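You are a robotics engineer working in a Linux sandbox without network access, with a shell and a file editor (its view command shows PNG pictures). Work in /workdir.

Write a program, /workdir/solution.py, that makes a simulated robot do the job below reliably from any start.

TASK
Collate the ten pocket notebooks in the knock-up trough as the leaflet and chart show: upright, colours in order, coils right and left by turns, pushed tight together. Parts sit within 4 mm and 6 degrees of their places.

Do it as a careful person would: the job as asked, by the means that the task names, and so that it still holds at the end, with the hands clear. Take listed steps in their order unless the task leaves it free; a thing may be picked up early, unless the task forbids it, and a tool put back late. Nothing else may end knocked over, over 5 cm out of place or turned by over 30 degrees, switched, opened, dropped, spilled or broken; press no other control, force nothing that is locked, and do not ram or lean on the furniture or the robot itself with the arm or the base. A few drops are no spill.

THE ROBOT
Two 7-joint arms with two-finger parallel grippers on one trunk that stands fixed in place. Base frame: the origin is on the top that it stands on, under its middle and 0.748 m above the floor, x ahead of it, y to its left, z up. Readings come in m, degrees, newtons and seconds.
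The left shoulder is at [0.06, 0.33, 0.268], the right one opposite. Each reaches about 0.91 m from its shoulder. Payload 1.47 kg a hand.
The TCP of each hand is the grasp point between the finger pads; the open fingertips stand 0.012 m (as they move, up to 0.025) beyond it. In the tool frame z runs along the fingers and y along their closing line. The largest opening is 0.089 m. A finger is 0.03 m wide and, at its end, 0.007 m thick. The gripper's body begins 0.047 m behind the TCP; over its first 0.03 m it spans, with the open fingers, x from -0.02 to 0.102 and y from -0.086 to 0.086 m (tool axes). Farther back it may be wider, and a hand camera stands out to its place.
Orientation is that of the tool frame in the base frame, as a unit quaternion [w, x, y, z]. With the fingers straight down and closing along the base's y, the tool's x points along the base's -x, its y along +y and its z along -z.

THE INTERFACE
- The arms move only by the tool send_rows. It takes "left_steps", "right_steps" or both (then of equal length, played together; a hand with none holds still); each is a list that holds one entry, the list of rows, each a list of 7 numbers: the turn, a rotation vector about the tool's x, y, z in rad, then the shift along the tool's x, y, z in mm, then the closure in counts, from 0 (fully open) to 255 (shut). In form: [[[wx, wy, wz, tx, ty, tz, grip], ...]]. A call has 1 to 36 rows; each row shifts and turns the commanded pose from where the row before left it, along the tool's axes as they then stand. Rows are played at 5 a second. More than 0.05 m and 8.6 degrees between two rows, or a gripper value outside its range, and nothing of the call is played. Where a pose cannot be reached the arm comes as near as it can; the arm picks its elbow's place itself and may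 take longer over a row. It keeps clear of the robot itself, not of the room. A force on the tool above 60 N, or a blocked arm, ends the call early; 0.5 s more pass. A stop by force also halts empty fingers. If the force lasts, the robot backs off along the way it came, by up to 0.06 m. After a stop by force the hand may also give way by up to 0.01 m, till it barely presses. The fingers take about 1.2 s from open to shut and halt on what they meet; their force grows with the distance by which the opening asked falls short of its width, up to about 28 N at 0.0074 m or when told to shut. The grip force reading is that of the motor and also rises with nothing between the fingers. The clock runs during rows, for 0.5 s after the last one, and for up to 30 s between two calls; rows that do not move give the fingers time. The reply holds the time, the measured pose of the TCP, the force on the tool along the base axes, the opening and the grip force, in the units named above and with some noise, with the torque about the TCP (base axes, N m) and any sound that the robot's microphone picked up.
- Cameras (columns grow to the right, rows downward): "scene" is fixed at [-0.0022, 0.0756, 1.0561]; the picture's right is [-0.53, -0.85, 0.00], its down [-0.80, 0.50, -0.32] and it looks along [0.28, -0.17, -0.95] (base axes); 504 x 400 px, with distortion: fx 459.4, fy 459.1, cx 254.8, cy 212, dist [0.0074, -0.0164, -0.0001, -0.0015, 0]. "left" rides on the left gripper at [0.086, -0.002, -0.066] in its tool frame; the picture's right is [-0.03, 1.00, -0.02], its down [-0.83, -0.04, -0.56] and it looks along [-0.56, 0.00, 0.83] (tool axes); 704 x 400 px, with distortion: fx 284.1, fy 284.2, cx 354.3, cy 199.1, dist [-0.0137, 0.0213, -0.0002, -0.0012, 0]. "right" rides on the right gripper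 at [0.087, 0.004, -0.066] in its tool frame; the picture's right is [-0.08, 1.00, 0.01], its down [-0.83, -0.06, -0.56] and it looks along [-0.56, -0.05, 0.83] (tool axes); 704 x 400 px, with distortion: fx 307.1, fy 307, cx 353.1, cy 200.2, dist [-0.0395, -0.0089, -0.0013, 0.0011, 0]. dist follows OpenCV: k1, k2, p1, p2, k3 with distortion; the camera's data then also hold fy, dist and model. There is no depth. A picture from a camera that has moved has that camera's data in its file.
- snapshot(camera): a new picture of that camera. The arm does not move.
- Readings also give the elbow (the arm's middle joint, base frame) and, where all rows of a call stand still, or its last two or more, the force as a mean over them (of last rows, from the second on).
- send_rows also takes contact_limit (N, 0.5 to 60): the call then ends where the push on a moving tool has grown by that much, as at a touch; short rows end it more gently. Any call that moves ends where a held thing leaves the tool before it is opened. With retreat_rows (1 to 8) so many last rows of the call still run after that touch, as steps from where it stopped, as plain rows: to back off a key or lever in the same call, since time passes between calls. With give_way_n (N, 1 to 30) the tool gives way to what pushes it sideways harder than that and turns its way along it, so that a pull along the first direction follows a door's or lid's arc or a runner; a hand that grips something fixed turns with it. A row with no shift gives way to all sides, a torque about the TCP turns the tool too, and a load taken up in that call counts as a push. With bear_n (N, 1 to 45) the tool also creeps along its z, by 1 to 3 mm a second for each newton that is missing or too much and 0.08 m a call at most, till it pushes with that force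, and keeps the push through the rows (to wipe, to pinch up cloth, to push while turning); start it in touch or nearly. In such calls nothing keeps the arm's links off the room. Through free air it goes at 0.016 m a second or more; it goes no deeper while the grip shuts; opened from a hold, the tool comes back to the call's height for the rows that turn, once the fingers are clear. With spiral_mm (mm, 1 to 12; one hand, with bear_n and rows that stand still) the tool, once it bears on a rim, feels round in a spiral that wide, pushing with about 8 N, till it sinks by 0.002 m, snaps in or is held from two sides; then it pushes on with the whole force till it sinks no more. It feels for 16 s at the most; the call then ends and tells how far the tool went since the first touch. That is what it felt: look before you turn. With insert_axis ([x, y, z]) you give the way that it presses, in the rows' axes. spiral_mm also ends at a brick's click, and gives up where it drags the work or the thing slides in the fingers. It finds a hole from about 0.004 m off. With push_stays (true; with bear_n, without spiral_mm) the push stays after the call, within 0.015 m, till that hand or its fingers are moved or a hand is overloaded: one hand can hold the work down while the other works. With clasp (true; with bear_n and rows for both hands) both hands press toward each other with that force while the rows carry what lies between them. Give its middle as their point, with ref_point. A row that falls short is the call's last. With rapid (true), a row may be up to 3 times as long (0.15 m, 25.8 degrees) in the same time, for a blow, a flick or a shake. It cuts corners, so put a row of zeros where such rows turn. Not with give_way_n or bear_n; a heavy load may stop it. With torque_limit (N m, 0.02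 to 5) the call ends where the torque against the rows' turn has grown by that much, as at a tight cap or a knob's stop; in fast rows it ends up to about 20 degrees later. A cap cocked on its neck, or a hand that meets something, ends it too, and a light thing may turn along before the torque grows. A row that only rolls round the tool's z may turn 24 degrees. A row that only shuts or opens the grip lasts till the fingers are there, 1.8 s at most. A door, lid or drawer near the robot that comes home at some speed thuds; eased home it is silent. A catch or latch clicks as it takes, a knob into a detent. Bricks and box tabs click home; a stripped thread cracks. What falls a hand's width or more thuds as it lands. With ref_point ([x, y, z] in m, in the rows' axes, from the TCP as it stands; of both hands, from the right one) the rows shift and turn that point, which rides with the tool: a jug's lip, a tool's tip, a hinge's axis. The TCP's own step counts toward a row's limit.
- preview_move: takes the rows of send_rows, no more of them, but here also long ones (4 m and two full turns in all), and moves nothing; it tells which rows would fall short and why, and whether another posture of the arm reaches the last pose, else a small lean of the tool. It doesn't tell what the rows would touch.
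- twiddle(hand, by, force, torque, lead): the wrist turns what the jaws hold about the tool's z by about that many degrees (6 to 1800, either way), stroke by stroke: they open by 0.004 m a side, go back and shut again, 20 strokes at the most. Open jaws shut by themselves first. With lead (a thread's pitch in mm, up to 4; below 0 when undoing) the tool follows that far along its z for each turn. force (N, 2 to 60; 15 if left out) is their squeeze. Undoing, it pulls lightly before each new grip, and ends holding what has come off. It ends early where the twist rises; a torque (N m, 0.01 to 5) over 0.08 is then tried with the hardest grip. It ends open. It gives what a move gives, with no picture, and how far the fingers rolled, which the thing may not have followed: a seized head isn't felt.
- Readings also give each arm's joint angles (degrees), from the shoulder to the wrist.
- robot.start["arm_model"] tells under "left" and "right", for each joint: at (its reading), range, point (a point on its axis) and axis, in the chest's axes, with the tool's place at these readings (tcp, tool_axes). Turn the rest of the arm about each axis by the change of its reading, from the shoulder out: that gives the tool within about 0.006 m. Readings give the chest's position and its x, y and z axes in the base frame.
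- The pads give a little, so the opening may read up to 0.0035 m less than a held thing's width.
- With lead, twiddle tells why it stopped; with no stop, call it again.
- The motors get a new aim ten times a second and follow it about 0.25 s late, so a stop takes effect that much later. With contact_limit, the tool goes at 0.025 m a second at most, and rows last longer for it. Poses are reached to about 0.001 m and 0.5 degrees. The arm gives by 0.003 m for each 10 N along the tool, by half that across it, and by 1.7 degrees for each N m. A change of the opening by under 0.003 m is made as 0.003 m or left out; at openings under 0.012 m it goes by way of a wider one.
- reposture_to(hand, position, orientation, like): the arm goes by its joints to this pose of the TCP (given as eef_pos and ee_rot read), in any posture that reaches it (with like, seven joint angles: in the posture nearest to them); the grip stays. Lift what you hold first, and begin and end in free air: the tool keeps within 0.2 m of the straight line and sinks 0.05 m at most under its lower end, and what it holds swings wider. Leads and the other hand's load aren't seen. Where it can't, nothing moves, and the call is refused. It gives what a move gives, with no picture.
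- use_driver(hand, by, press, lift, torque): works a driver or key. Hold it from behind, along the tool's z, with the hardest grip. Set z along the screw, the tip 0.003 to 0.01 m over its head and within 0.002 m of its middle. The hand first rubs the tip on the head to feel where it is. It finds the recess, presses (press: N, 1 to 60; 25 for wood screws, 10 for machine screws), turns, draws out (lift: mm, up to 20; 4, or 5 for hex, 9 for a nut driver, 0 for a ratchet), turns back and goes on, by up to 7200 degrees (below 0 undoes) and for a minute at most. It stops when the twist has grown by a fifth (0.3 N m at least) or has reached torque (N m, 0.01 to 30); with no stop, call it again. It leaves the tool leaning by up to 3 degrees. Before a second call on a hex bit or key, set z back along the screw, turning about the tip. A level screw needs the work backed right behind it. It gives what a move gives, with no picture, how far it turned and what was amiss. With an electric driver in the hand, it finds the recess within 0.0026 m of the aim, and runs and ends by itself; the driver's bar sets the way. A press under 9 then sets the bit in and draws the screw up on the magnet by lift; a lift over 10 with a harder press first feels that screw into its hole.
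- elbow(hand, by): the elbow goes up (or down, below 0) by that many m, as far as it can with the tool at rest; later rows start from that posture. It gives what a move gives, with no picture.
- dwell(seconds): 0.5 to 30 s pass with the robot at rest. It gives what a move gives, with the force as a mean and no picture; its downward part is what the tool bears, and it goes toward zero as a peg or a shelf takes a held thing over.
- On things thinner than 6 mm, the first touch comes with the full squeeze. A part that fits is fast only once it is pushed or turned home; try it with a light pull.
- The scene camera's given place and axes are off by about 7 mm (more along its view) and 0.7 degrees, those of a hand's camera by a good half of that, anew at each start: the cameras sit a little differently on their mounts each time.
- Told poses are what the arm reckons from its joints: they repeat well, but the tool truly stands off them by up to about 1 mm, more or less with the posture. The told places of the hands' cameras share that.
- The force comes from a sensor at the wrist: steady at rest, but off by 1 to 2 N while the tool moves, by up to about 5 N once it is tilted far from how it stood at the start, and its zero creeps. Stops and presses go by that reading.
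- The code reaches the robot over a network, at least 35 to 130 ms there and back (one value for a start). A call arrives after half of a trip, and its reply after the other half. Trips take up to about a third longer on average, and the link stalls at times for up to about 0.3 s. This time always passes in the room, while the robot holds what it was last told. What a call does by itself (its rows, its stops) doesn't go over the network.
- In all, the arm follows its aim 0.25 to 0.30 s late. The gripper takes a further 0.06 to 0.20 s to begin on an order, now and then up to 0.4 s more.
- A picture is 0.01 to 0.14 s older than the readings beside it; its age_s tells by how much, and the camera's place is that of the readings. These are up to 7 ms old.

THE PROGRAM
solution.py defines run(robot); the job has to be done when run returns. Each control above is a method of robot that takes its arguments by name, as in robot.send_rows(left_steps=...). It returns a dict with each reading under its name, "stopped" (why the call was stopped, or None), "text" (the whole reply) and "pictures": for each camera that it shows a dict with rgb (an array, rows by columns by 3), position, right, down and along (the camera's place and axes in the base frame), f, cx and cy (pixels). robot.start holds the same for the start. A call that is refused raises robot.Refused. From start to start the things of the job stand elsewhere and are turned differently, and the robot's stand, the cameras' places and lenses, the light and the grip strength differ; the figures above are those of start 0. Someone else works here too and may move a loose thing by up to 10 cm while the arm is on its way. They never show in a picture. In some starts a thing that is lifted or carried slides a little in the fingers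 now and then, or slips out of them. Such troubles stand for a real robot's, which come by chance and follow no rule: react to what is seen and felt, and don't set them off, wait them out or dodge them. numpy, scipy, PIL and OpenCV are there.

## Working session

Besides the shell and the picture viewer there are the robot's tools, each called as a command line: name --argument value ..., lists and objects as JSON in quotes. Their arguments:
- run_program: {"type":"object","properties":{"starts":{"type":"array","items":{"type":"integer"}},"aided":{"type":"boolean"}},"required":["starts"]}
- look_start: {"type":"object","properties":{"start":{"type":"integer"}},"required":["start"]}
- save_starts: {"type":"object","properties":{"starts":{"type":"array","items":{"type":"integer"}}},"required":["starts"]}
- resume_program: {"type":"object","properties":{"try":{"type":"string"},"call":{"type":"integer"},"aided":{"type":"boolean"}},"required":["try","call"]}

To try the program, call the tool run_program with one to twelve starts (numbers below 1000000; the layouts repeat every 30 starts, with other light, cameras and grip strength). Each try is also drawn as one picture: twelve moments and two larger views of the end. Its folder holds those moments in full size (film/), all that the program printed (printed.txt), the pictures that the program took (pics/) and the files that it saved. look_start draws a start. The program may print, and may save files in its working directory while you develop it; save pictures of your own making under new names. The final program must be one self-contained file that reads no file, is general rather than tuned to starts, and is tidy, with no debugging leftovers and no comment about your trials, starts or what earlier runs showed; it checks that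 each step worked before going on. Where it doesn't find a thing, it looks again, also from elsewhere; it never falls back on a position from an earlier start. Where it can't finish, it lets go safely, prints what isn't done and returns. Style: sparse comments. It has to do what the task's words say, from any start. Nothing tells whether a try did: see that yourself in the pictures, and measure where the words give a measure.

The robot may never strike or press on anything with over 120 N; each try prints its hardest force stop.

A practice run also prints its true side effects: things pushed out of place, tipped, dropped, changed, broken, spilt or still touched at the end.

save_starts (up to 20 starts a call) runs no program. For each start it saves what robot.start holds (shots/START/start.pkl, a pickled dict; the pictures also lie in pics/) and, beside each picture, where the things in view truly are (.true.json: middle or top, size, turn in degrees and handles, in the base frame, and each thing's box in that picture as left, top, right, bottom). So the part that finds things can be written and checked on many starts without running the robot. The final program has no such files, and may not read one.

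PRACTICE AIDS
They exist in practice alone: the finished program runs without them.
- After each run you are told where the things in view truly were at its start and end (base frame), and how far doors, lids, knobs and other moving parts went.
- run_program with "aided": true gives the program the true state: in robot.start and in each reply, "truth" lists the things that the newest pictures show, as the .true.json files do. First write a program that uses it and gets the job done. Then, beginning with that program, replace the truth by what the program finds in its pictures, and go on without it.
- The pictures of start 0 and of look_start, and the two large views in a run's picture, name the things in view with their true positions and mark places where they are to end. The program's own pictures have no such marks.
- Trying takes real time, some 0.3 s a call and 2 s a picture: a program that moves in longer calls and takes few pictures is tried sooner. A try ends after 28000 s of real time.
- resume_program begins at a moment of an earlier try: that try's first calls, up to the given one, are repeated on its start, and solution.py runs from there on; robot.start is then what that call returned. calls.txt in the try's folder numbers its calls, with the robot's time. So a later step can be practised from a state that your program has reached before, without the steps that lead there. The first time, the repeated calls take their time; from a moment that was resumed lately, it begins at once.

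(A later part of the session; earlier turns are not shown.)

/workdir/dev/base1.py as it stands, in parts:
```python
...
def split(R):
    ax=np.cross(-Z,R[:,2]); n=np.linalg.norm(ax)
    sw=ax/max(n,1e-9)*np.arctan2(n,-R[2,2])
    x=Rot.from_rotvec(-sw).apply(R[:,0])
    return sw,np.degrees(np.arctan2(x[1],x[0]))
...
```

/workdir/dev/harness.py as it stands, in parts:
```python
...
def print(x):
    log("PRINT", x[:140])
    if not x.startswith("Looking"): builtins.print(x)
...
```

run_program --starts '[140,141,142,143,144,145,146,147,148,149,162,164]'

```text
start 140: the program ran to its end; ended at 398 s after 216 calls; force stops 0; side effects: none; picture: runs/035_start140/film.png
truly, at the start (base frame, m): pocket notebook middle [0.225, 0.213, 0.07], turned -78.0 degrees; pocket notebook middle [0.267, 0.222, 0.07], turned -78.0 degrees; pocket notebook middle [0.308, 0.231, 0.07], turned -78.0 degrees; pocket notebook middle [0.228, -0.196, 0.07], turned -78.0 degrees; pocket notebook middle [0.269, -0.187, 0.07], turned -78.0 degrees; pocket notebook middle [0.311, -0.177, 0.07], turned -78.0 degrees; pocket notebook middle [0.353, -0.168, 0.07], turned -78.0 degrees; pocket notebook middle [0.183, 0.204, 0.07], turned -78.0 degrees; pocket notebook middle [0.394, -0.159, 0.07], turned -78.0 degrees; leaflet middle [0.481, 0.278, 0.201], turned -77.0 degrees; collating chart middle [0.577, -0.145, 0.191], turned -78.0 degrees
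truly, at the end (base frame, m): pocket notebook middle [0.316, 0.029, 0.082], turned 102.0 degrees; pocket notebook middle [0.308, 0.025, 0.085], turned -78.0 degrees; pocket notebook middle [0.3, 0.026, 0.088], turned 102.0 degrees; pocket notebook middle [0.292, 0.024, 0.091], turned -78.0 degrees; pocket notebook middle [0.284, 0.021, 0.094], turned 102.0 degrees; pocket notebook middle [0.277, 0.02, 0.097], turned -78.0 degrees; pocket notebook middle [0.269, 0.018, 0.099], turned 102.0 degrees; pocket notebook middle [0.261, 0.018, 0.102], turned -78.0 degrees; pocket notebook middle [0.253, 0.014, 0.105], turned 102.0 degrees; pocket notebook middle [0.245, 0.012, 0.108], turned -78.0 degrees

start 141: the program ran to its end; ended at 390 s after 225 calls; force stops 0; side effects: none; picture: runs/035_start141/film.png
truly, at the start (base frame, m): pocket notebook middle [0.284, 0.187, 0.06], turned -76.0 degrees; pocket notebook middle [0.321, 0.197, 0.06], turned -76.0 degrees; pocket notebook middle [0.359, 0.206, 0.06], turned -76.0 degrees; pocket notebook middle [0.21, 0.169, 0.06], turned -76.0 degrees; pocket notebook middle [0.307, -0.219, 0.06], turned -76.0 degrees; pocket notebook middle [0.344, -0.21, 0.06], turned -76.0 degrees; pocket notebook middle [0.381, -0.201, 0.06], turned -76.0 degrees; pocket notebook middle [0.418, -0.192, 0.06], turned -76.0 degrees; pocket notebook middle [0.247, 0.178, 0.06], turned -76.0 degrees; pocket notebook middle [0.455, -0.182, 0.06], turned -76.0 degrees; leaflet middle [0.551, 0.25, 0.201], turned -76.0 degrees; collating chart middle [0.646, -0.161, 0.191], turned -76.0 degrees
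truly, at the end (base frame, m): pocket notebook middle [0.375, 0.005, 0.071], turned 104.0 degrees; pocket notebook middle [0.368, 0.003, 0.073], turned -76.0 degrees; pocket notebook middle [0.361, 0.0, 0.076], turned 104.0 degrees; pocket notebook middle [0.354, -0.001, 0.079], turned -76.0 degrees; pocket notebook middle [0.347, -0.003, 0.081], turned 104.0 degrees; pocket notebook middle [0.34, -0.005, 0.084], turned -76.0 degrees; pocket notebook middle [0.333, -0.008, 0.087], turned 104.0 degrees; pocket notebook middle [0.326, -0.008, 0.089], turned -76.0 degrees; pocket notebook middle [0.319, -0.011, 0.092], turned 104.0 degrees; pocket notebook middle [0.312, -0.013, 0.094], turned -76.0 degrees

start 142: the program ran to its end; ended at 426 s after 240 calls; force stops 0; side effects: none; picture: runs/035_start142/film.png
truly, at the start (base frame, m): pocket notebook middle [0.326, 0.225, 0.065], turned -99.0 degrees; pocket notebook middle [0.363, 0.219, 0.065], turned -99.0 degrees; pocket notebook middle [0.401, 0.214, 0.065], turned -99.0 degrees; pocket notebook middle [0.25, 0.237, 0.065], turned -99.0 degrees; pocket notebook middle [0.19, -0.159, 0.065], turned -99.0 degrees; pocket notebook middle [0.227, -0.164, 0.065], turned -99.0 degrees; pocket notebook middle [0.265, -0.17, 0.065], turned -99.0 degrees; pocket notebook middle [0.303, -0.176, 0.065], turned -99.0 degrees; pocket notebook middle [0.288, 0.231, 0.065], turned -99.0 degrees; pocket notebook middle [0.34, -0.182, 0.065], turned -99.0 degrees; collating chart middle [0.525, -0.235, 0.211], turned -99.0 degrees; leaflet middle [0.589, 0.18, 0.203], turned -99.0 degrees
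truly, at the end (base frame, m): pocket notebook middle [0.339, 0.022, 0.076], turned 81.0 degrees; pocket notebook middle [0.332, 0.021, 0.078], turned -99.0 degrees; pocket notebook middle [0.324, 0.022, 0.081], turned 81.0 degrees; pocket notebook middle [0.318, 0.025, 0.084], turned -99.0 degrees; pocket notebook middle [0.31, 0.025, 0.086], turned 81.0 degrees; pocket notebook middle [0.303, 0.027, 0.089], turned -99.0 degrees; pocket notebook middle [0.296, 0.027, 0.091], turned 81.0 degrees; pocket notebook middle [0.289, 0.03, 0.094], turned -99.0 degrees; pocket notebook middle [0.282, 0.029, 0.097], turned 81.0 degrees; pocket notebook middle [0.275, 0.031, 0.099], turned -99.0 degrees
Looking again: a notebook slipped out of the fingers

start 143: the program ran to its end; ended at 400 s after 224 calls; force stops 0; side effects: none; picture: runs/035_start143/film.png
truly, at the start (base frame, m): pocket notebook middle [0.365, 0.17, 0.078], turned -101.0 degrees; pocket notebook middle [0.407, 0.162, 0.078], turned -101.0 degrees; pocket notebook middle [0.449, 0.154, 0.078], turned -101.0 degrees; pocket notebook middle [0.28, 0.186, 0.078], turned -101.0 degrees; pocket notebook middle [0.203, -0.206, 0.078], turned -101.0 degrees; pocket notebook middle [0.246, -0.214, 0.078], turned -101.0 degrees; pocket notebook middle [0.288, -0.223, 0.078], turned -101.0 degrees; pocket notebook middle [0.331, -0.231, 0.078], turned -101.0 degrees; pocket notebook middle [0.322, 0.178, 0.078], turned -101.0 degrees; pocket notebook middle [0.373, -0.239, 0.078], turned -101.0 degrees; leaflet middle [0.629, 0.114, 0.206], turned -101.0 degrees; collating chart middle [0.556, -0.298, 0.208], turned -100.0 degrees
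truly, at the end (base frame, m): pocket notebook middle [0.378, -0.038, 0.09], turned 79.0 degrees; pocket notebook middle [0.37, -0.035, 0.093], turned -101.0 degrees; pocket notebook middle [0.362, -0.034, 0.096], turned 79.0 degrees; pocket notebook middle [0.355, -0.031, 0.099], turned -101.0 degrees; pocket notebook middle [0.346, -0.031, 0.102], turned 79.0 degrees; pocket notebook middle [0.338, -0.029, 0.105], turned -101.0 degrees; pocket notebook middle [0.33, -0.027, 0.108], turned 79.0 degrees; pocket notebook middle [0.322, -0.026, 0.111], turned -101.0 degrees; pocket notebook middle [0.315, -0.023, 0.114], turned 79.0 degrees; pocket notebook middle [0.306, -0.022, 0.117], turned -101.0 degrees

start 144: the program ran to its end; ended at 405 s after 227 calls; force stops 0; side effects: none; picture: runs/035_start144/film.png
truly, at the start (base frame, m): pocket notebook middle [0.298, 0.194, 0.07], turned -92.0 degrees; pocket notebook middle [0.34, 0.193, 0.07], turned -92.0 degrees; pocket notebook middle [0.381, 0.191, 0.07], turned -92.0 degrees; pocket notebook middle [0.215, 0.197, 0.07], turned -92.0 degrees; pocket notebook middle [0.203, -0.203, 0.07], turned -92.0 degrees; pocket notebook middle [0.244, -0.205, 0.07], turned -92.0 degrees; pocket notebook middle [0.286, -0.206, 0.07], turned -92.0 degrees; pocket notebook middle [0.327, -0.207, 0.07], turned -92.0 degrees; pocket notebook middle [0.257, 0.195, 0.07], turned -92.0 degrees; pocket notebook middle [0.369, -0.209, 0.07], turned -92.0 degrees; leaflet middle [0.568, 0.18, 0.21], turned -92.0 degrees; collating chart middle [0.555, -0.239, 0.196], turned -92.0 degrees
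truly, at the end (base frame, m): pocket notebook middle [0.343, -0.008, 0.082], turned 88.0 degrees; pocket notebook middle [0.335, -0.007, 0.085], turned -92.0 degrees; pocket notebook middle [0.327, -0.006, 0.088], turned 88.0 degrees; pocket notebook middle [0.319, -0.008, 0.091], turned -92.0 degrees; pocket notebook middle [0.312, -0.008, 0.093], turned 88.0 degrees; pocket notebook middle [0.304, -0.006, 0.096], turned -92.0 degrees; pocket notebook middle [0.296, -0.007, 0.099], turned 88.0 degrees; pocket notebook middle [0.288, -0.005, 0.102], turned -92.0 degrees; pocket notebook middle [0.28, -0.006, 0.105], turned 88.0 degrees; pocket notebook middle [0.272, -0.004, 0.108], turned -92.0 degrees

start 145: the program ran to its end; ended at 433 s after 238 calls; force stops 0; side effects: none; picture: runs/035_start145/film.png
truly, at the start (base frame, m): pocket notebook middle [0.144, 0.161, 0.069], turned -54.0 degrees; pocket notebook middle [0.176, 0.184, 0.069], turned -54.0 degrees; pocket notebook middle [0.208, 0.208, 0.069], turned -54.0 degrees; pocket notebook middle [0.08, 0.113, 0.069], turned -54.0 degrees; pocket notebook middle [0.317, -0.209, 0.069], turned -54.0 degrees; pocket notebook middle [0.349, -0.185, 0.069], turned -54.0 degrees; pocket notebook middle [0.381, -0.162, 0.069], turned -54.0 degrees; pocket notebook middle [0.414, -0.138, 0.069], turned -54.0 degrees; pocket notebook middle [0.112, 0.137, 0.069], turned -54.0 degrees; pocket notebook middle [0.446, -0.114, 0.069], turned -54.0 degrees; leaflet middle [0.367, 0.315, 0.203], turned -53.0 degrees; collating chart middle [0.606, -0.02, 0.202], turned -52.0 degrees
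truly, at the end (base frame, m): pocket notebook middle [0.299, 0.028, 0.08], turned 126.0 degrees; pocket notebook middle [0.294, 0.022, 0.083], turned -54.0 degrees; pocket notebook middle [0.288, 0.017, 0.086], turned 126.0 degrees; pocket notebook middle [0.281, 0.014, 0.089], turned -54.0 degrees; pocket notebook middle [0.276, 0.008, 0.091], turned 126.0 degrees; pocket notebook middle [0.269, 0.005, 0.094], turned -54.0 degrees; pocket notebook middle [0.264, -0.001, 0.097], turned 126.0 degrees; pocket notebook middle [0.257, -0.003, 0.1], turned -54.0 degrees; pocket notebook middle [0.251, -0.009, 0.102], turned 126.0 degrees; pocket notebook middle [0.245, -0.013, 0.105], turned -54.0 degrees
Looking again: a notebook slipped out of the fingers

start 146: the program ran to its end; ended at 842 s after 338 calls; force stops 0; side effects: none; picture: runs/035_start146/film.png
truly, at the start (base frame, m): pocket notebook middle [0.213, 0.192, 0.068], turned -76.0 degrees; pocket notebook middle [0.253, 0.202, 0.068], turned -76.0 degrees; pocket notebook middle [0.293, 0.212, 0.068], turned -76.0 degrees; pocket notebook middle [0.132, 0.173, 0.068], turned -76.0 degrees; pocket notebook middle [0.225, -0.216, 0.068], turned -76.0 degrees; pocket notebook middle [0.266, -0.206, 0.068], turned -76.0 degrees; pocket notebook middle [0.306, -0.197, 0.068], turned -76.0 degrees; pocket notebook middle [0.347, -0.187, 0.068], turned -76.0 degrees; pocket notebook middle [0.172, 0.183, 0.068], turned -76.0 degrees; pocket notebook middle [0.387, -0.177, 0.068], turned -76.0 degrees; leaflet middle [0.473, 0.25, 0.208], turned -76.0 degrees; collating chart middle [0.572, -0.158, 0.21], turned -76.0 degrees
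truly, at the end (base frame, m): pocket notebook middle [0.306, 0.01, 0.081], turned 104.0 degrees; pocket notebook middle [0.298, 0.008, 0.083], turned -76.0 degrees; pocket notebook middle [0.371, 0.121, 0.003], turned 174.0 degrees; pocket notebook middle [0.283, 0.003, 0.089], turned -76.0 degrees; pocket notebook middle [0.276, 0.0, 0.092], turned 104.0 degrees; pocket notebook middle [0.291, 0.005, 0.086], turned 104.0 degrees; pocket notebook middle [0.306, -0.197, 0.068], turned -76.0 degrees; pocket notebook middle [0.347, -0.187, 0.068], turned -76.0 degrees; pocket notebook middle [0.172, 0.183, 0.068], turned -76.0 degrees; pocket notebook middle [0.387, -0.177, 0.068], turned -76.0 degrees
Looking again: a notebook slipped out of the fingers
Not done: the next notebook cannot be grasped; 5 of 10 notebooks are in the pack.

start 147: the program ran to its end; ended at 385 s after 220 calls; force stops 0; side effects: none; picture: runs/035_start147/film.png
truly, at the start (base frame, m): pocket notebook middle [0.34, 0.085, 0.067], turned -90.0 degrees; pocket notebook middle [0.379, 0.085, 0.067], turned -90.0 degrees; pocket notebook middle [0.417, 0.085, 0.067], turned -90.0 degrees; pocket notebook middle [0.263, 0.084, 0.067], turned -90.0 degrees; pocket notebook middle [0.264, -0.316, 0.067], turned -90.0 degrees; pocket notebook middle [0.303, -0.316, 0.067], turned -90.0 degrees; pocket notebook middle [0.341, -0.315, 0.067], turned -90.0 degrees; pocket notebook middle [0.38, -0.315, 0.067], turned -90.0 degrees; pocket notebook middle [0.302, 0.084, 0.067], turned -90.0 degrees; pocket notebook middle [0.418, -0.315, 0.067], turned -90.0 degrees; leaflet middle [0.601, 0.089, 0.196], turned -91.0 degrees; collating chart middle [0.611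, -0.317, 0.203], turned -89.0 degrees
truly, at the end (base frame, m): pocket notebook middle [0.385, -0.116, 0.078], turned 90.0 degrees; pocket notebook middle [0.378, -0.115, 0.081], turned -90.0 degrees; pocket notebook middle [0.37, -0.115, 0.084], turned 90.0 degrees; pocket notebook middle [0.363, -0.115, 0.086], turned -90.0 degrees; pocket notebook middle [0.356, -0.115, 0.089], turned 90.0 degrees; pocket notebook middle [0.349, -0.114, 0.092], turned -90.0 degrees; pocket notebook middle [0.342, -0.116, 0.094], turned 90.0 degrees; pocket notebook middle [0.334, -0.115, 0.097], turned -90.0 degrees; pocket notebook middle [0.327, -0.116, 0.1], turned 90.0 degrees; pocket notebook middle [0.32, -0.115, 0.102], turned -90.0 degrees

start 148: the program ran to its end; ended at 437 s after 242 calls; force stops 0; side effects: none; picture: runs/035_start148/film.png
truly, at the start (base frame, m): pocket notebook middle [0.367, 0.23, 0.061], turned -104.0 degrees; pocket notebook middle [0.404, 0.221, 0.061], turned -104.0 degrees; pocket notebook middle [0.441, 0.212, 0.061], turned -104.0 degrees; pocket notebook middle [0.293, 0.248, 0.061], turned -104.0 degrees; pocket notebook middle [0.197, -0.14, 0.061], turned -104.0 degrees; pocket notebook middle [0.234, -0.149, 0.061], turned -104.0 degrees; pocket notebook middle [0.271, -0.158, 0.061], turned -104.0 degrees; pocket notebook middle [0.308, -0.167, 0.061], turned -104.0 degrees; pocket notebook middle [0.33, 0.239, 0.061], turned -104.0 degrees; pocket notebook middle [0.345, -0.177, 0.061], turned -104.0 degrees; collating chart middle [0.524, -0.239, 0.194], turned -104.0 degrees; leaflet middle [0.62, 0.154, 0.201], turned -105.0 degrees
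truly, at the end (base frame, m): pocket notebook middle [0.361, 0.025, 0.072], turned 76.0 degrees; pocket notebook middle [0.355, 0.027, 0.074], turned -104.0 degrees; pocket notebook middle [0.347, 0.028, 0.077], turned 76.0 degrees; pocket notebook middle [0.341, 0.03, 0.08], turned -104.0 degrees; pocket notebook middle [0.334, 0.033, 0.082], turned 76.0 degrees; pocket notebook middle [0.327, 0.035, 0.085], turned -104.0 degrees; pocket notebook middle [0.32, 0.035, 0.087], turned 76.0 degrees; pocket notebook middle [0.313, 0.037, 0.09], turned -104.0 degrees; pocket notebook middle [0.306, 0.039, 0.093], turned 76.0 degrees; pocket notebook middle [0.299, 0.04, 0.095], turned -104.0 degrees
Looking again: a notebook slipped out of the fingers

start 149: the program ran to its end; ended at 262 s after 127 calls; force stops 0; side effects: none; picture: runs/035_start149/film.png
truly, at the start (base frame, m): pocket notebook middle [0.389, 0.173, 0.073], turned -103.0 degrees; pocket notebook middle [0.43, 0.164, 0.073], turned -103.0 degrees; pocket notebook middle [0.47, 0.155, 0.073], turned -103.0 degrees; pocket notebook middle [0.307, 0.192, 0.073], turned -103.0 degrees; pocket notebook middle [0.219, -0.198, 0.073], turned -103.0 degrees; pocket notebook middle [0.26, -0.208, 0.073], turned -103.0 degrees; pocket notebook middle [0.301, -0.217, 0.073], turned -103.0 degrees; pocket notebook middle [0.341, -0.226, 0.073], turned -103.0 degrees; pocket notebook middle [0.348, 0.183, 0.073], turned -103.0 degrees; pocket notebook middle [0.382, -0.235, 0.073], turned -103.0 degrees; collating chart middle [0.555, -0.28, 0.196], turned -105.0 degrees; leaflet middle [0.647, 0.119, 0.198], turned -103.0 degrees
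truly, at the end (base frame, m): pocket notebook middle [0.395, -0.033, 0.085], turned 77.0 degrees; pocket notebook middle [0.387, -0.03, 0.088], turned -103.0 degrees; pocket notebook middle [0.379, -0.03, 0.09], turned 77.0 degrees; pocket notebook middle [0.371, -0.029, 0.093], turned -103.0 degrees; pocket notebook middle [0.42, -0.12, 0.011], turned 95.0 degrees; pocket notebook middle [0.26, -0.208, 0.073], turned -103.0 degrees; pocket notebook middle [0.301, -0.217, 0.073], turned -103.0 degrees; pocket notebook middle [0.341, -0.226, 0.073], turned -103.0 degrees; pocket notebook middle [0.348, 0.183, 0.073], turned -103.0 degrees; pocket notebook middle [0.382, -0.235, 0.073], turned -103.0 degrees
Looking again: a notebook slipped out of the fingers
Not done: the next notebook cannot be grasped; 4 of 10 notebooks are in the pack.

start 162: the program ran to its end; ended at 441 s after 243 calls; force stops 0; side effects: none; picture: runs/035_start162/film.png
truly, at the start (base frame, m): pocket notebook middle [0.296, 0.076, 0.069], turned -96.0 degrees; pocket notebook middle [0.335, 0.072, 0.069], turned -96.0 degrees; pocket notebook middle [0.375, 0.068, 0.069], turned -96.0 degrees; pocket notebook middle [0.217, 0.084, 0.069], turned -96.0 degrees; pocket notebook middle [0.178, -0.314, 0.069], turned -96.0 degrees; pocket notebook middle [0.217, -0.318, 0.069], turned -96.0 degrees; pocket notebook middle [0.257, -0.322, 0.069], turned -96.0 degrees; pocket notebook middle [0.296, -0.326, 0.069], turned -96.0 degrees; pocket notebook middle [0.256, 0.08, 0.069], turned -96.0 degrees; pocket notebook middle [0.336, -0.33, 0.069], turned -96.0 degrees; leaflet middle [0.564, 0.045, 0.216], turned -96.0 degrees; collating chart middle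 [0.523, -0.373, 0.202], turned -96.0 degrees
truly, at the end (base frame, m): pocket notebook middle [0.324, -0.129, 0.081], turned 84.0 degrees; pocket notebook middle [0.317, -0.128, 0.084], turned -96.0 degrees; pocket notebook middle [0.309, -0.127, 0.086], turned 84.0 degrees; pocket notebook middle [0.302, -0.127, 0.089], turned -96.0 degrees; pocket notebook middle [0.294, -0.124, 0.092], turned 84.0 degrees; pocket notebook middle [0.287, -0.126, 0.095], turned -96.0 degrees; pocket notebook middle [0.279, -0.124, 0.097], turned 84.0 degrees; pocket notebook middle [0.272, -0.124, 0.1], turned -96.0 degrees; pocket notebook middle [0.264, -0.123, 0.103], turned 84.0 degrees; pocket notebook middle [0.257, -0.12, 0.106], turned -96.0 degrees

start 164: the program ran to its end; ended at 398 s after 222 calls; force stops 0; side effects: none; picture: runs/035_start164/film.png
truly, at the start (base frame, m): pocket notebook middle [0.163, 0.182, 0.07], turned -58.0 degrees; pocket notebook middle [0.197, 0.203, 0.07], turned -58.0 degrees; pocket notebook middle [0.231, 0.224, 0.07], turned -58.0 degrees; pocket notebook middle [0.095, 0.139, 0.07], turned -58.0 degrees; pocket notebook middle [0.306, -0.2, 0.07], turned -58.0 degrees; pocket notebook middle [0.34, -0.179, 0.07], turned -58.0 degrees; pocket notebook middle [0.374, -0.158, 0.07], turned -58.0 degrees; pocket notebook middle [0.408, -0.137, 0.07], turned -58.0 degrees; pocket notebook middle [0.129, 0.161, 0.07], turned -58.0 degrees; pocket notebook middle [0.442, -0.116, 0.07], turned -58.0 degrees; leaflet middle [0.396, 0.32, 0.215], turned -58.0 degrees; collating chart middle [0.617, -0.037, 0.204], turned -58.0 degrees
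truly, at the end (base frame, m): pocket notebook middle [0.311, 0.036, 0.082], turned 122.0 degrees; pocket notebook middle [0.304, 0.034, 0.084], turned -58.0 degrees; pocket notebook middle [0.298, 0.028, 0.087], turned 122.0 degrees; pocket notebook middle [0.291, 0.025, 0.09], turned -58.0 degrees; pocket notebook middle [0.285, 0.021, 0.093], turned 122.0 degrees; pocket notebook middle [0.277, 0.019, 0.095], turned -58.0 degrees; pocket notebook middle [0.273, 0.012, 0.098], turned 122.0 degrees; pocket notebook middle [0.265, 0.011, 0.101], turned -58.0 degrees; pocket notebook middle [0.259, 0.006, 0.104], turned 122.0 degrees; pocket notebook middle [0.252, 0.002, 0.106], turned -58.0 degrees
```

```bash
cd /workdir && cp solution.py final_v2.py && cp -r src src_v2 && python3 - <<'EOF'
import glob,cv2,numpy as np
ims=[]
for s,a in ((146,13),(149,12)):
    fs=sorted(glob.glob(f'runs/035_start{s}/pics/*_right.png'))[a:]
    print(s,len(fs))
    if s==146: fs=fs[3::3]
    for f in fs:
        i=cv2.resize(cv2.imread(f)[40:360,192:512],(240,240))
        cv2.putText(i,f'{s} '+f.split('/')[-1][:3],(2,12),0,.45,(0,255,255),1); ims.append(i)
n=6; ims+=[ims[0]*0]*(-len(ims)%n)
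cv2.imwrite('/tmp/a.png',np.vstack([np.hstack(ims[i:i+n]) for i in range(0,len(ims),n)]))
EOF
grep -B4 -A1 'blocked' runs/034_start8/log.txt | head -7 | cut -c1-190
```

```text
146 57
149 11
265 send_r r 462.8 [-136.  -73.  295.] [ 15. -94.   2. 162.  19.  96. 102.] F [0.4, -0.7, -0.1] o 0.0221 
266 send_r r 465.0 [-129.  -58.  259.] [ 16. -97.   6. 168.  23.  92. 102.] F [0.4, -0.6, 0.3] o 0.0221 
267 send_r r 466.4 [-129.  -58.  259.] [ 16. -98.   6. 169.  23.  92. 102.] F [0.1, -0.9, 0.0] o 0.0082 
268 send_r l 467.5 [-146.    5.  281.] [ 38. -12.  35. 164. -12. -46.  -1.] F [-2.1, -3.0, 1.1] o 0.0235 
269 send_r l 469.4 [-161.   60.  299.] [ 44. -30.  21. 173. -29. -42.  13.] F [-1.9, -3.1, 0.7] o 0.0235 nd): the arm was blocked (forearm on something out
PRINT Looking again: stopped in row 6 (left hand): the arm was blocked (forearm on something outside); the commanded pose is now the measured one
> insert 269 right 
```

View /tmp/a.png

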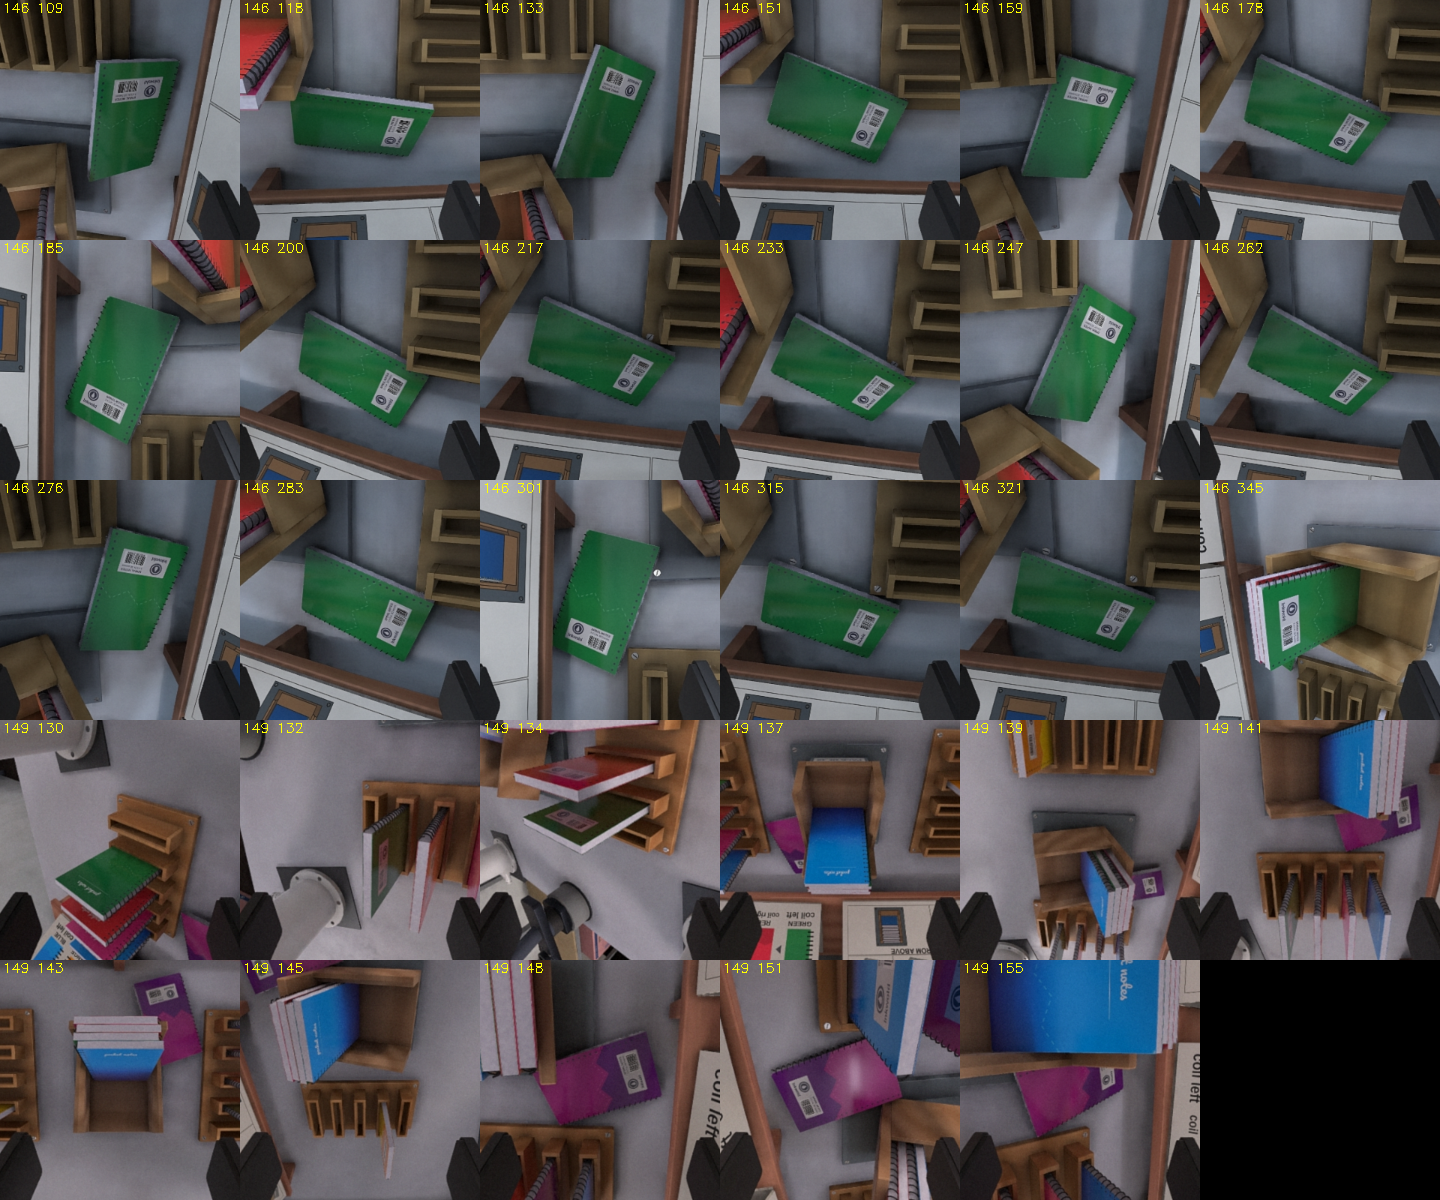

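```bash
cd /workdir && ls && wc -l src/* solution.py && cat final.sh build.sh && ls runs 2>/dev/null | tail -20
```

```text
__pycache__
build.sh
dev
final.sh
final_v1.py
final_v2.py
mont.py
pics
runs
shots
solution.py
src
src_v1
src_v2
start0
v
   125 src/a_geometry.py
    89 src/b_world.py
   222 src/c_vision.py
    57 src/d_read.py
   113 src/e_search.py
   164 src/f_arm.py
   188 src/g_plan.py
   467 src/h_job.py
  1420 solution.py
  2845 total
cd /workdir; cat src/*.py | grep -v '^ *log(' > solution.py; python3 -m py_compile solution.py && wc -l solution.py; awk 'length>120{print FILENAME": "FNR}' solution.py; grep -n 'log(' solution.py | grep -v np.log
cd /workdir; cat src/*.py "$@" > solution.py; python3 -m py_compile solution.py && wc -l solution.py
033_start57
033_start60
033_start68
033_start72
034_start12
034_start14
034_start21
034_start8
035_start140
035_start141
035_start142
035_start143
035_start144
035_start145
035_start146
035_start147
035_start148
035_start149
035_start162
035_start164
```

```bash
cd /workdir && cat src/a_geometry.py src/b_world.py
```

```text
"""Collate ten pocket notebooks in the knock-up trough, in the order of the chart.

Frames (metres, 4x4 matrices):
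  bench     midway between the racks, level with their plates; x to the boards, y left, z up
  trough    where floor and back board meet; x into the board, z up along it
  notebook  its middle; x from front cover to back cover, y to the coil, z to its head
"""
import collections
import contextlib
import functools
import itertools

import cv2
import numpy as np
from scipy.optimize import linear_sum_assignment
from scipy.spatial.transform import Rotation

X, Y, Z = np.eye(3)
inv = np.linalg.inv
norm = np.linalg.norm


# ---------------------------------------------------------------- geometry

def unit(v):
    v = np.asarray(v, float)
    return v / np.maximum(norm(v, axis=-1, keepdims=True), 1e-12)


def frame(origin=(0, 0, 0), axes=np.eye(3)):
    m = np.eye(4)
    m[:3, :3], m[:3, 3] = axes, origin
    return m


def turn(axis, degrees):
    return frame(axes=cv2.Rodrigues(np.radians(degrees) * np.asarray(axis, float))[0])


def nudge(change):
    """The frame for a shift (3 numbers) and a rotation vector (3 more)."""
    return frame(change[:3], cv2.Rodrigues(np.array(change[3:6], float))[0])


def apply(m, points):
    return np.asarray(points, float) @ m[:3, :3].T + m[:3, 3]


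def difference(a, b):
    """Shift and rotation vector from a to b, in a's axes."""
    d = inv(a) @ b
    return d[:3, 3], Rotation.from_matrix(d[:3, :3]).as_rotvec()


def between(a, b, step, degrees=8.0):
    """Poses on the straight way from a to b, b among them."""
    shift, spin = difference(a, b)
    n = int(max(norm(shift) / step, np.degrees(norm(spin)) / degrees)) + 1
    return [a @ nudge(np.r_[shift, spin] * (i + 1) / n) for i in range(n)]


def facing(origin, z, y):
    """The frame with this z axis whose y axis is as near to `y` as can be."""
    x = unit(np.cross(y, z))
    return frame(origin, np.array([x, np.cross(unit(z), x), unit(z)]).T)


def lattice(*ticks):
    return np.stack(np.meshgrid(*ticks, indexing="ij"), -1).reshape(-1, len(ticks))


class Box:
    def __init__(self, kind, pose, xs, ys, zs, padding=0.0, hues=None):
        limits = np.sort(np.array([xs, ys, zs], float))
        self.kind, self.padding, self.hues = kind, padding, hues
        self.pose = pose @ frame(limits.mean(1))
        self.half = (limits[:, 1] - limits[:, 0]) / 2

    def local(self, points):
        return (points - self.pose[:3, 3]) @ self.pose[:3, :3]

    def distance(self, points):
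        d = np.abs(self.local(points)) - self.half
        return norm(np.maximum(d, 0), axis=-1) + np.minimum(d.max(-1), 0) - self.padding

    def hit(self, origin, rays, grow=0.0):
        """How many ray lengths away each ray enters the box."""
        o, d = self.local(origin), rays @ self.pose[:3, :3] + 1e-12
        a, b = (-self.half - grow - o) / d, (self.half + grow - o) / d
        near, far = np.minimum(a, b).max(-1), np.maximum(a, b).min(-1)
        return np.where((near < far) & (near > 0), near, np.inf)

    def edges(self, step):
        """Spots along the twelve edges, in half sizes, and each one's direction."""
        spots, directions = [], []
        for axis in range(3):
            n = max(1, round(2 * self.half[axis] / step))
            ticks = [(-1, 1)] * 3
            ticks[axis] = (np.arange(n) + 0.5) * 2 / n - 1
            spots.append(lattice(*ticks))
            directions += [np.eye(3)[axis]] * 4 * n
        return np.vstack(spots), np.array(directions)

    def skin(self, step):
        points = lattice(*[np.linspace(-1, 1, int(2 * h / step) + 2) for h in self.half])
        return apply(self.pose, points[np.abs(points).max(1) == 1] * self.half)


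def capsule(a, b, radius):
    return Box("robot", facing(a, b - a, X + Y / 99), (0, 0), (0, 0), (0, norm(b - a)), radius)


def on_boxes(boxes, owner, spots):
    poses, halves = np.array([box.pose for box in boxes])[owner], np.array([box.half for box in boxes])[owner]
    return np.einsum("nij,nj->ni", poses[:, :3, :3], spots * halves) + poses[:, :3, 3]


def clearance(points, boxes, radii=0.0):
    """The least distance from the balls to the boxes; exact up to 0.05 m."""
    middle = points.mean(0)
    spread = np.max(norm(points - middle, axis=1) + radii) + 0.05
    return min([np.min(box.distance(points) - radii) for box in boxes
                if box.distance(middle) < spread] + [0.05])


# ---------------------------------------------------------------- shapes

RACK_Y, LANE_Y = 0.2, 0.096
SLOTS_X = (-80, -40, 0, 40, 80)
TROUGH_TILT = 20.0
CHART_TILT = 35.5
WOOD, COVER = "wood", "cover"
WOOD_HUES = (30, 40)


class Bench:
    """The fixtures and the room. Sizes are in mm at scale 1; pose and scale are measured."""

    def __init__(self, pose, scale):
        self.pose, self.scale = pose, scale
        self.mm = mm = scale / 1000
        self.thick, self.wide, self.high = 8 * mm, 79 * mm, 124 * mm
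        self.trough = pose @ frame((29.5 * mm, 0, 13.3 * mm)) @ turn(Y, TROUGH_TILT)
        self.fixtures = [self.box(WOOD, self.trough, (0, 10), (-50.8, 50.8), (-9.5, 97.9)),
                         self.box(WOOD, self.trough, (-104.2, 0), (-41.2, 41.2), (-9.5, 0))]
        for side in (1, -1):
            rack = pose @ frame((0, side * RACK_Y, 0))
            self.fixtures += [self.box(WOOD, self.trough, (-104.2, 0), (side * 46.2, side * 51.2), (-9.5, 52.4)),
                              self.box(WOOD, self.trough, (-104.2, 0), (side * 41.2, side * 48), (0, 44)),
                              self.box(WOOD, rack, (-105.8, 105.8), (-59, 59), (-9.6, -0.7))]
            self.fixtures += [self.box(WOOD, rack, (x - 9.6, x + 9.6), (-46, 46), (0, 31)) for x in SLOTS_X]
        self.boards = pose @ frame((0.165, 0, 0.062)) @ turn(Y, CHART_TILT)
        self.table = Box("table", pose, (-1, 1), (-1, 1), (-0.1, -10 * mm))
        self.room = [self.table,
                     self.box("steel", pose, (-85, 85), (-69.5, 69.5), (-10, -0.7)),
                     self.box("steel", pose, (-62, 25), (-42, 42), (-4, 8)),
                     self.box("steel", pose, (-62, -25), (-42, 42), (8, 28)),
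                     Box("boards", pose, (0.166, 0.4), (-0.43, 0.43), (0.052, 0.064), padding=0.012),
                     Box("boards", self.boards, (0, 0.03), (-0.43, 0.43), (0.015, 0.36)),
                     Box("shelves", pose, (-1.2, -0.58), (0.1, 0.8), (-1, 2)),
                     Box("wall", pose, (0.41, 0.6), (-2, 2), (-1, 2)),
                     Box("wall", pose, (-2, 2), (0.575, 0.8), (-1, 2))]
        self.room += [Box("boards", pose, (0.165, 0.4), (y - 0.012, y + 0.012), (-0.01, 0.04))
                      for y in (-0.42, 0, 0.42)]

    def box(self, kind, pose, *limits, hues=None):
        return Box(kind, pose, *np.multiply(limits, self.mm), hues=hues)

    def notebook(self, pose, hues=None):
        return self.box(COVER, pose, (-4, 4), (-39.5, 39.5), (-62, 62), hues=hues)

    def pages(self, pose):
        """A notebook without its coil."""
        return self.box(COVER, pose, (-4, 4), (-39.5, 36.3), (-62, 62))

    def slot(self, index, lean=0.0):
        """A notebook's pose in a slot, coil left; the left rack's come first."""
        pivot = frame((SLOTS_X[index % 5] * self.mm, RACK_Y if index < 5 else -RACK_Y, 15 * self.mm))
        return self.pose @ pivot @ turn(Y, lean) @ frame((0, 0, 47 * self.mm))

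    def place(self, index, coil_side, lean=0.0, gap=0.0):
        """A notebook's place in the pack; with `lean`, tipped forward on its front foot."""
        foot = self.trough @ frame((-(index + 1) * self.thick - gap, 0, 0))
        return foot @ turn(Y, -lean) @ frame((self.thick / 2, 0, self.high / 2)) @ turn(Z, 90 - 90 * coil_side)


def fingertip(opening):
    """How far the fingertips stand beyond the TCP."""
    return np.sqrt(0.055 ** 2 - (opening / 2 - 0.009) ** 2) - 0.030


def finger_boxes(tool, opening):
    tip, y = fingertip(opening), opening / 2
    parts = ((0.015, 0.007, 0, 0.018), (0.015, 0.011, 0.018, 0.029), (0.015, 0.019, 0.029, 0.042),
             (0.014, 0.034, 0.042, 0.066), (0.008, 0.053 - 0.09 * opening, 0.052, 0.09))
    return [Box("robot", tool, (-x, x), (side * y, side * (y + thick)), (tip - a, tip - b))
            for side in (1, -1) for x, thick, a, b in parts]


def body_boxes(tool):
    """The gripper's housing, its plug, the camera's bracket and the camera."""
    parts = (((-0.029, 0.029), 0.054, (-0.08, -0.044)), ((-0.038, 0.038), 0.054, (-0.175, -0.08)),
             ((-0.06, -0.038), 0.022, (-0.117, -0.076)), ((0.038, 0.07), 0.01, (-0.125, -0.083)),
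             ((0.07, 0.122), 0.024, (-0.099, -0.051)))
    return [Box("robot", tool, xs, (-y, y), zs) for xs, y, zs in parts]


@functools.lru_cache(None)
def hand_skin(opening):
    """Points all over the hand, in the tool's frame."""
    return np.vstack([box.skin(0.008) for box in finger_boxes(np.eye(4), opening)]
                     + [box.skin(0.014) for box in body_boxes(np.eye(4))])
```

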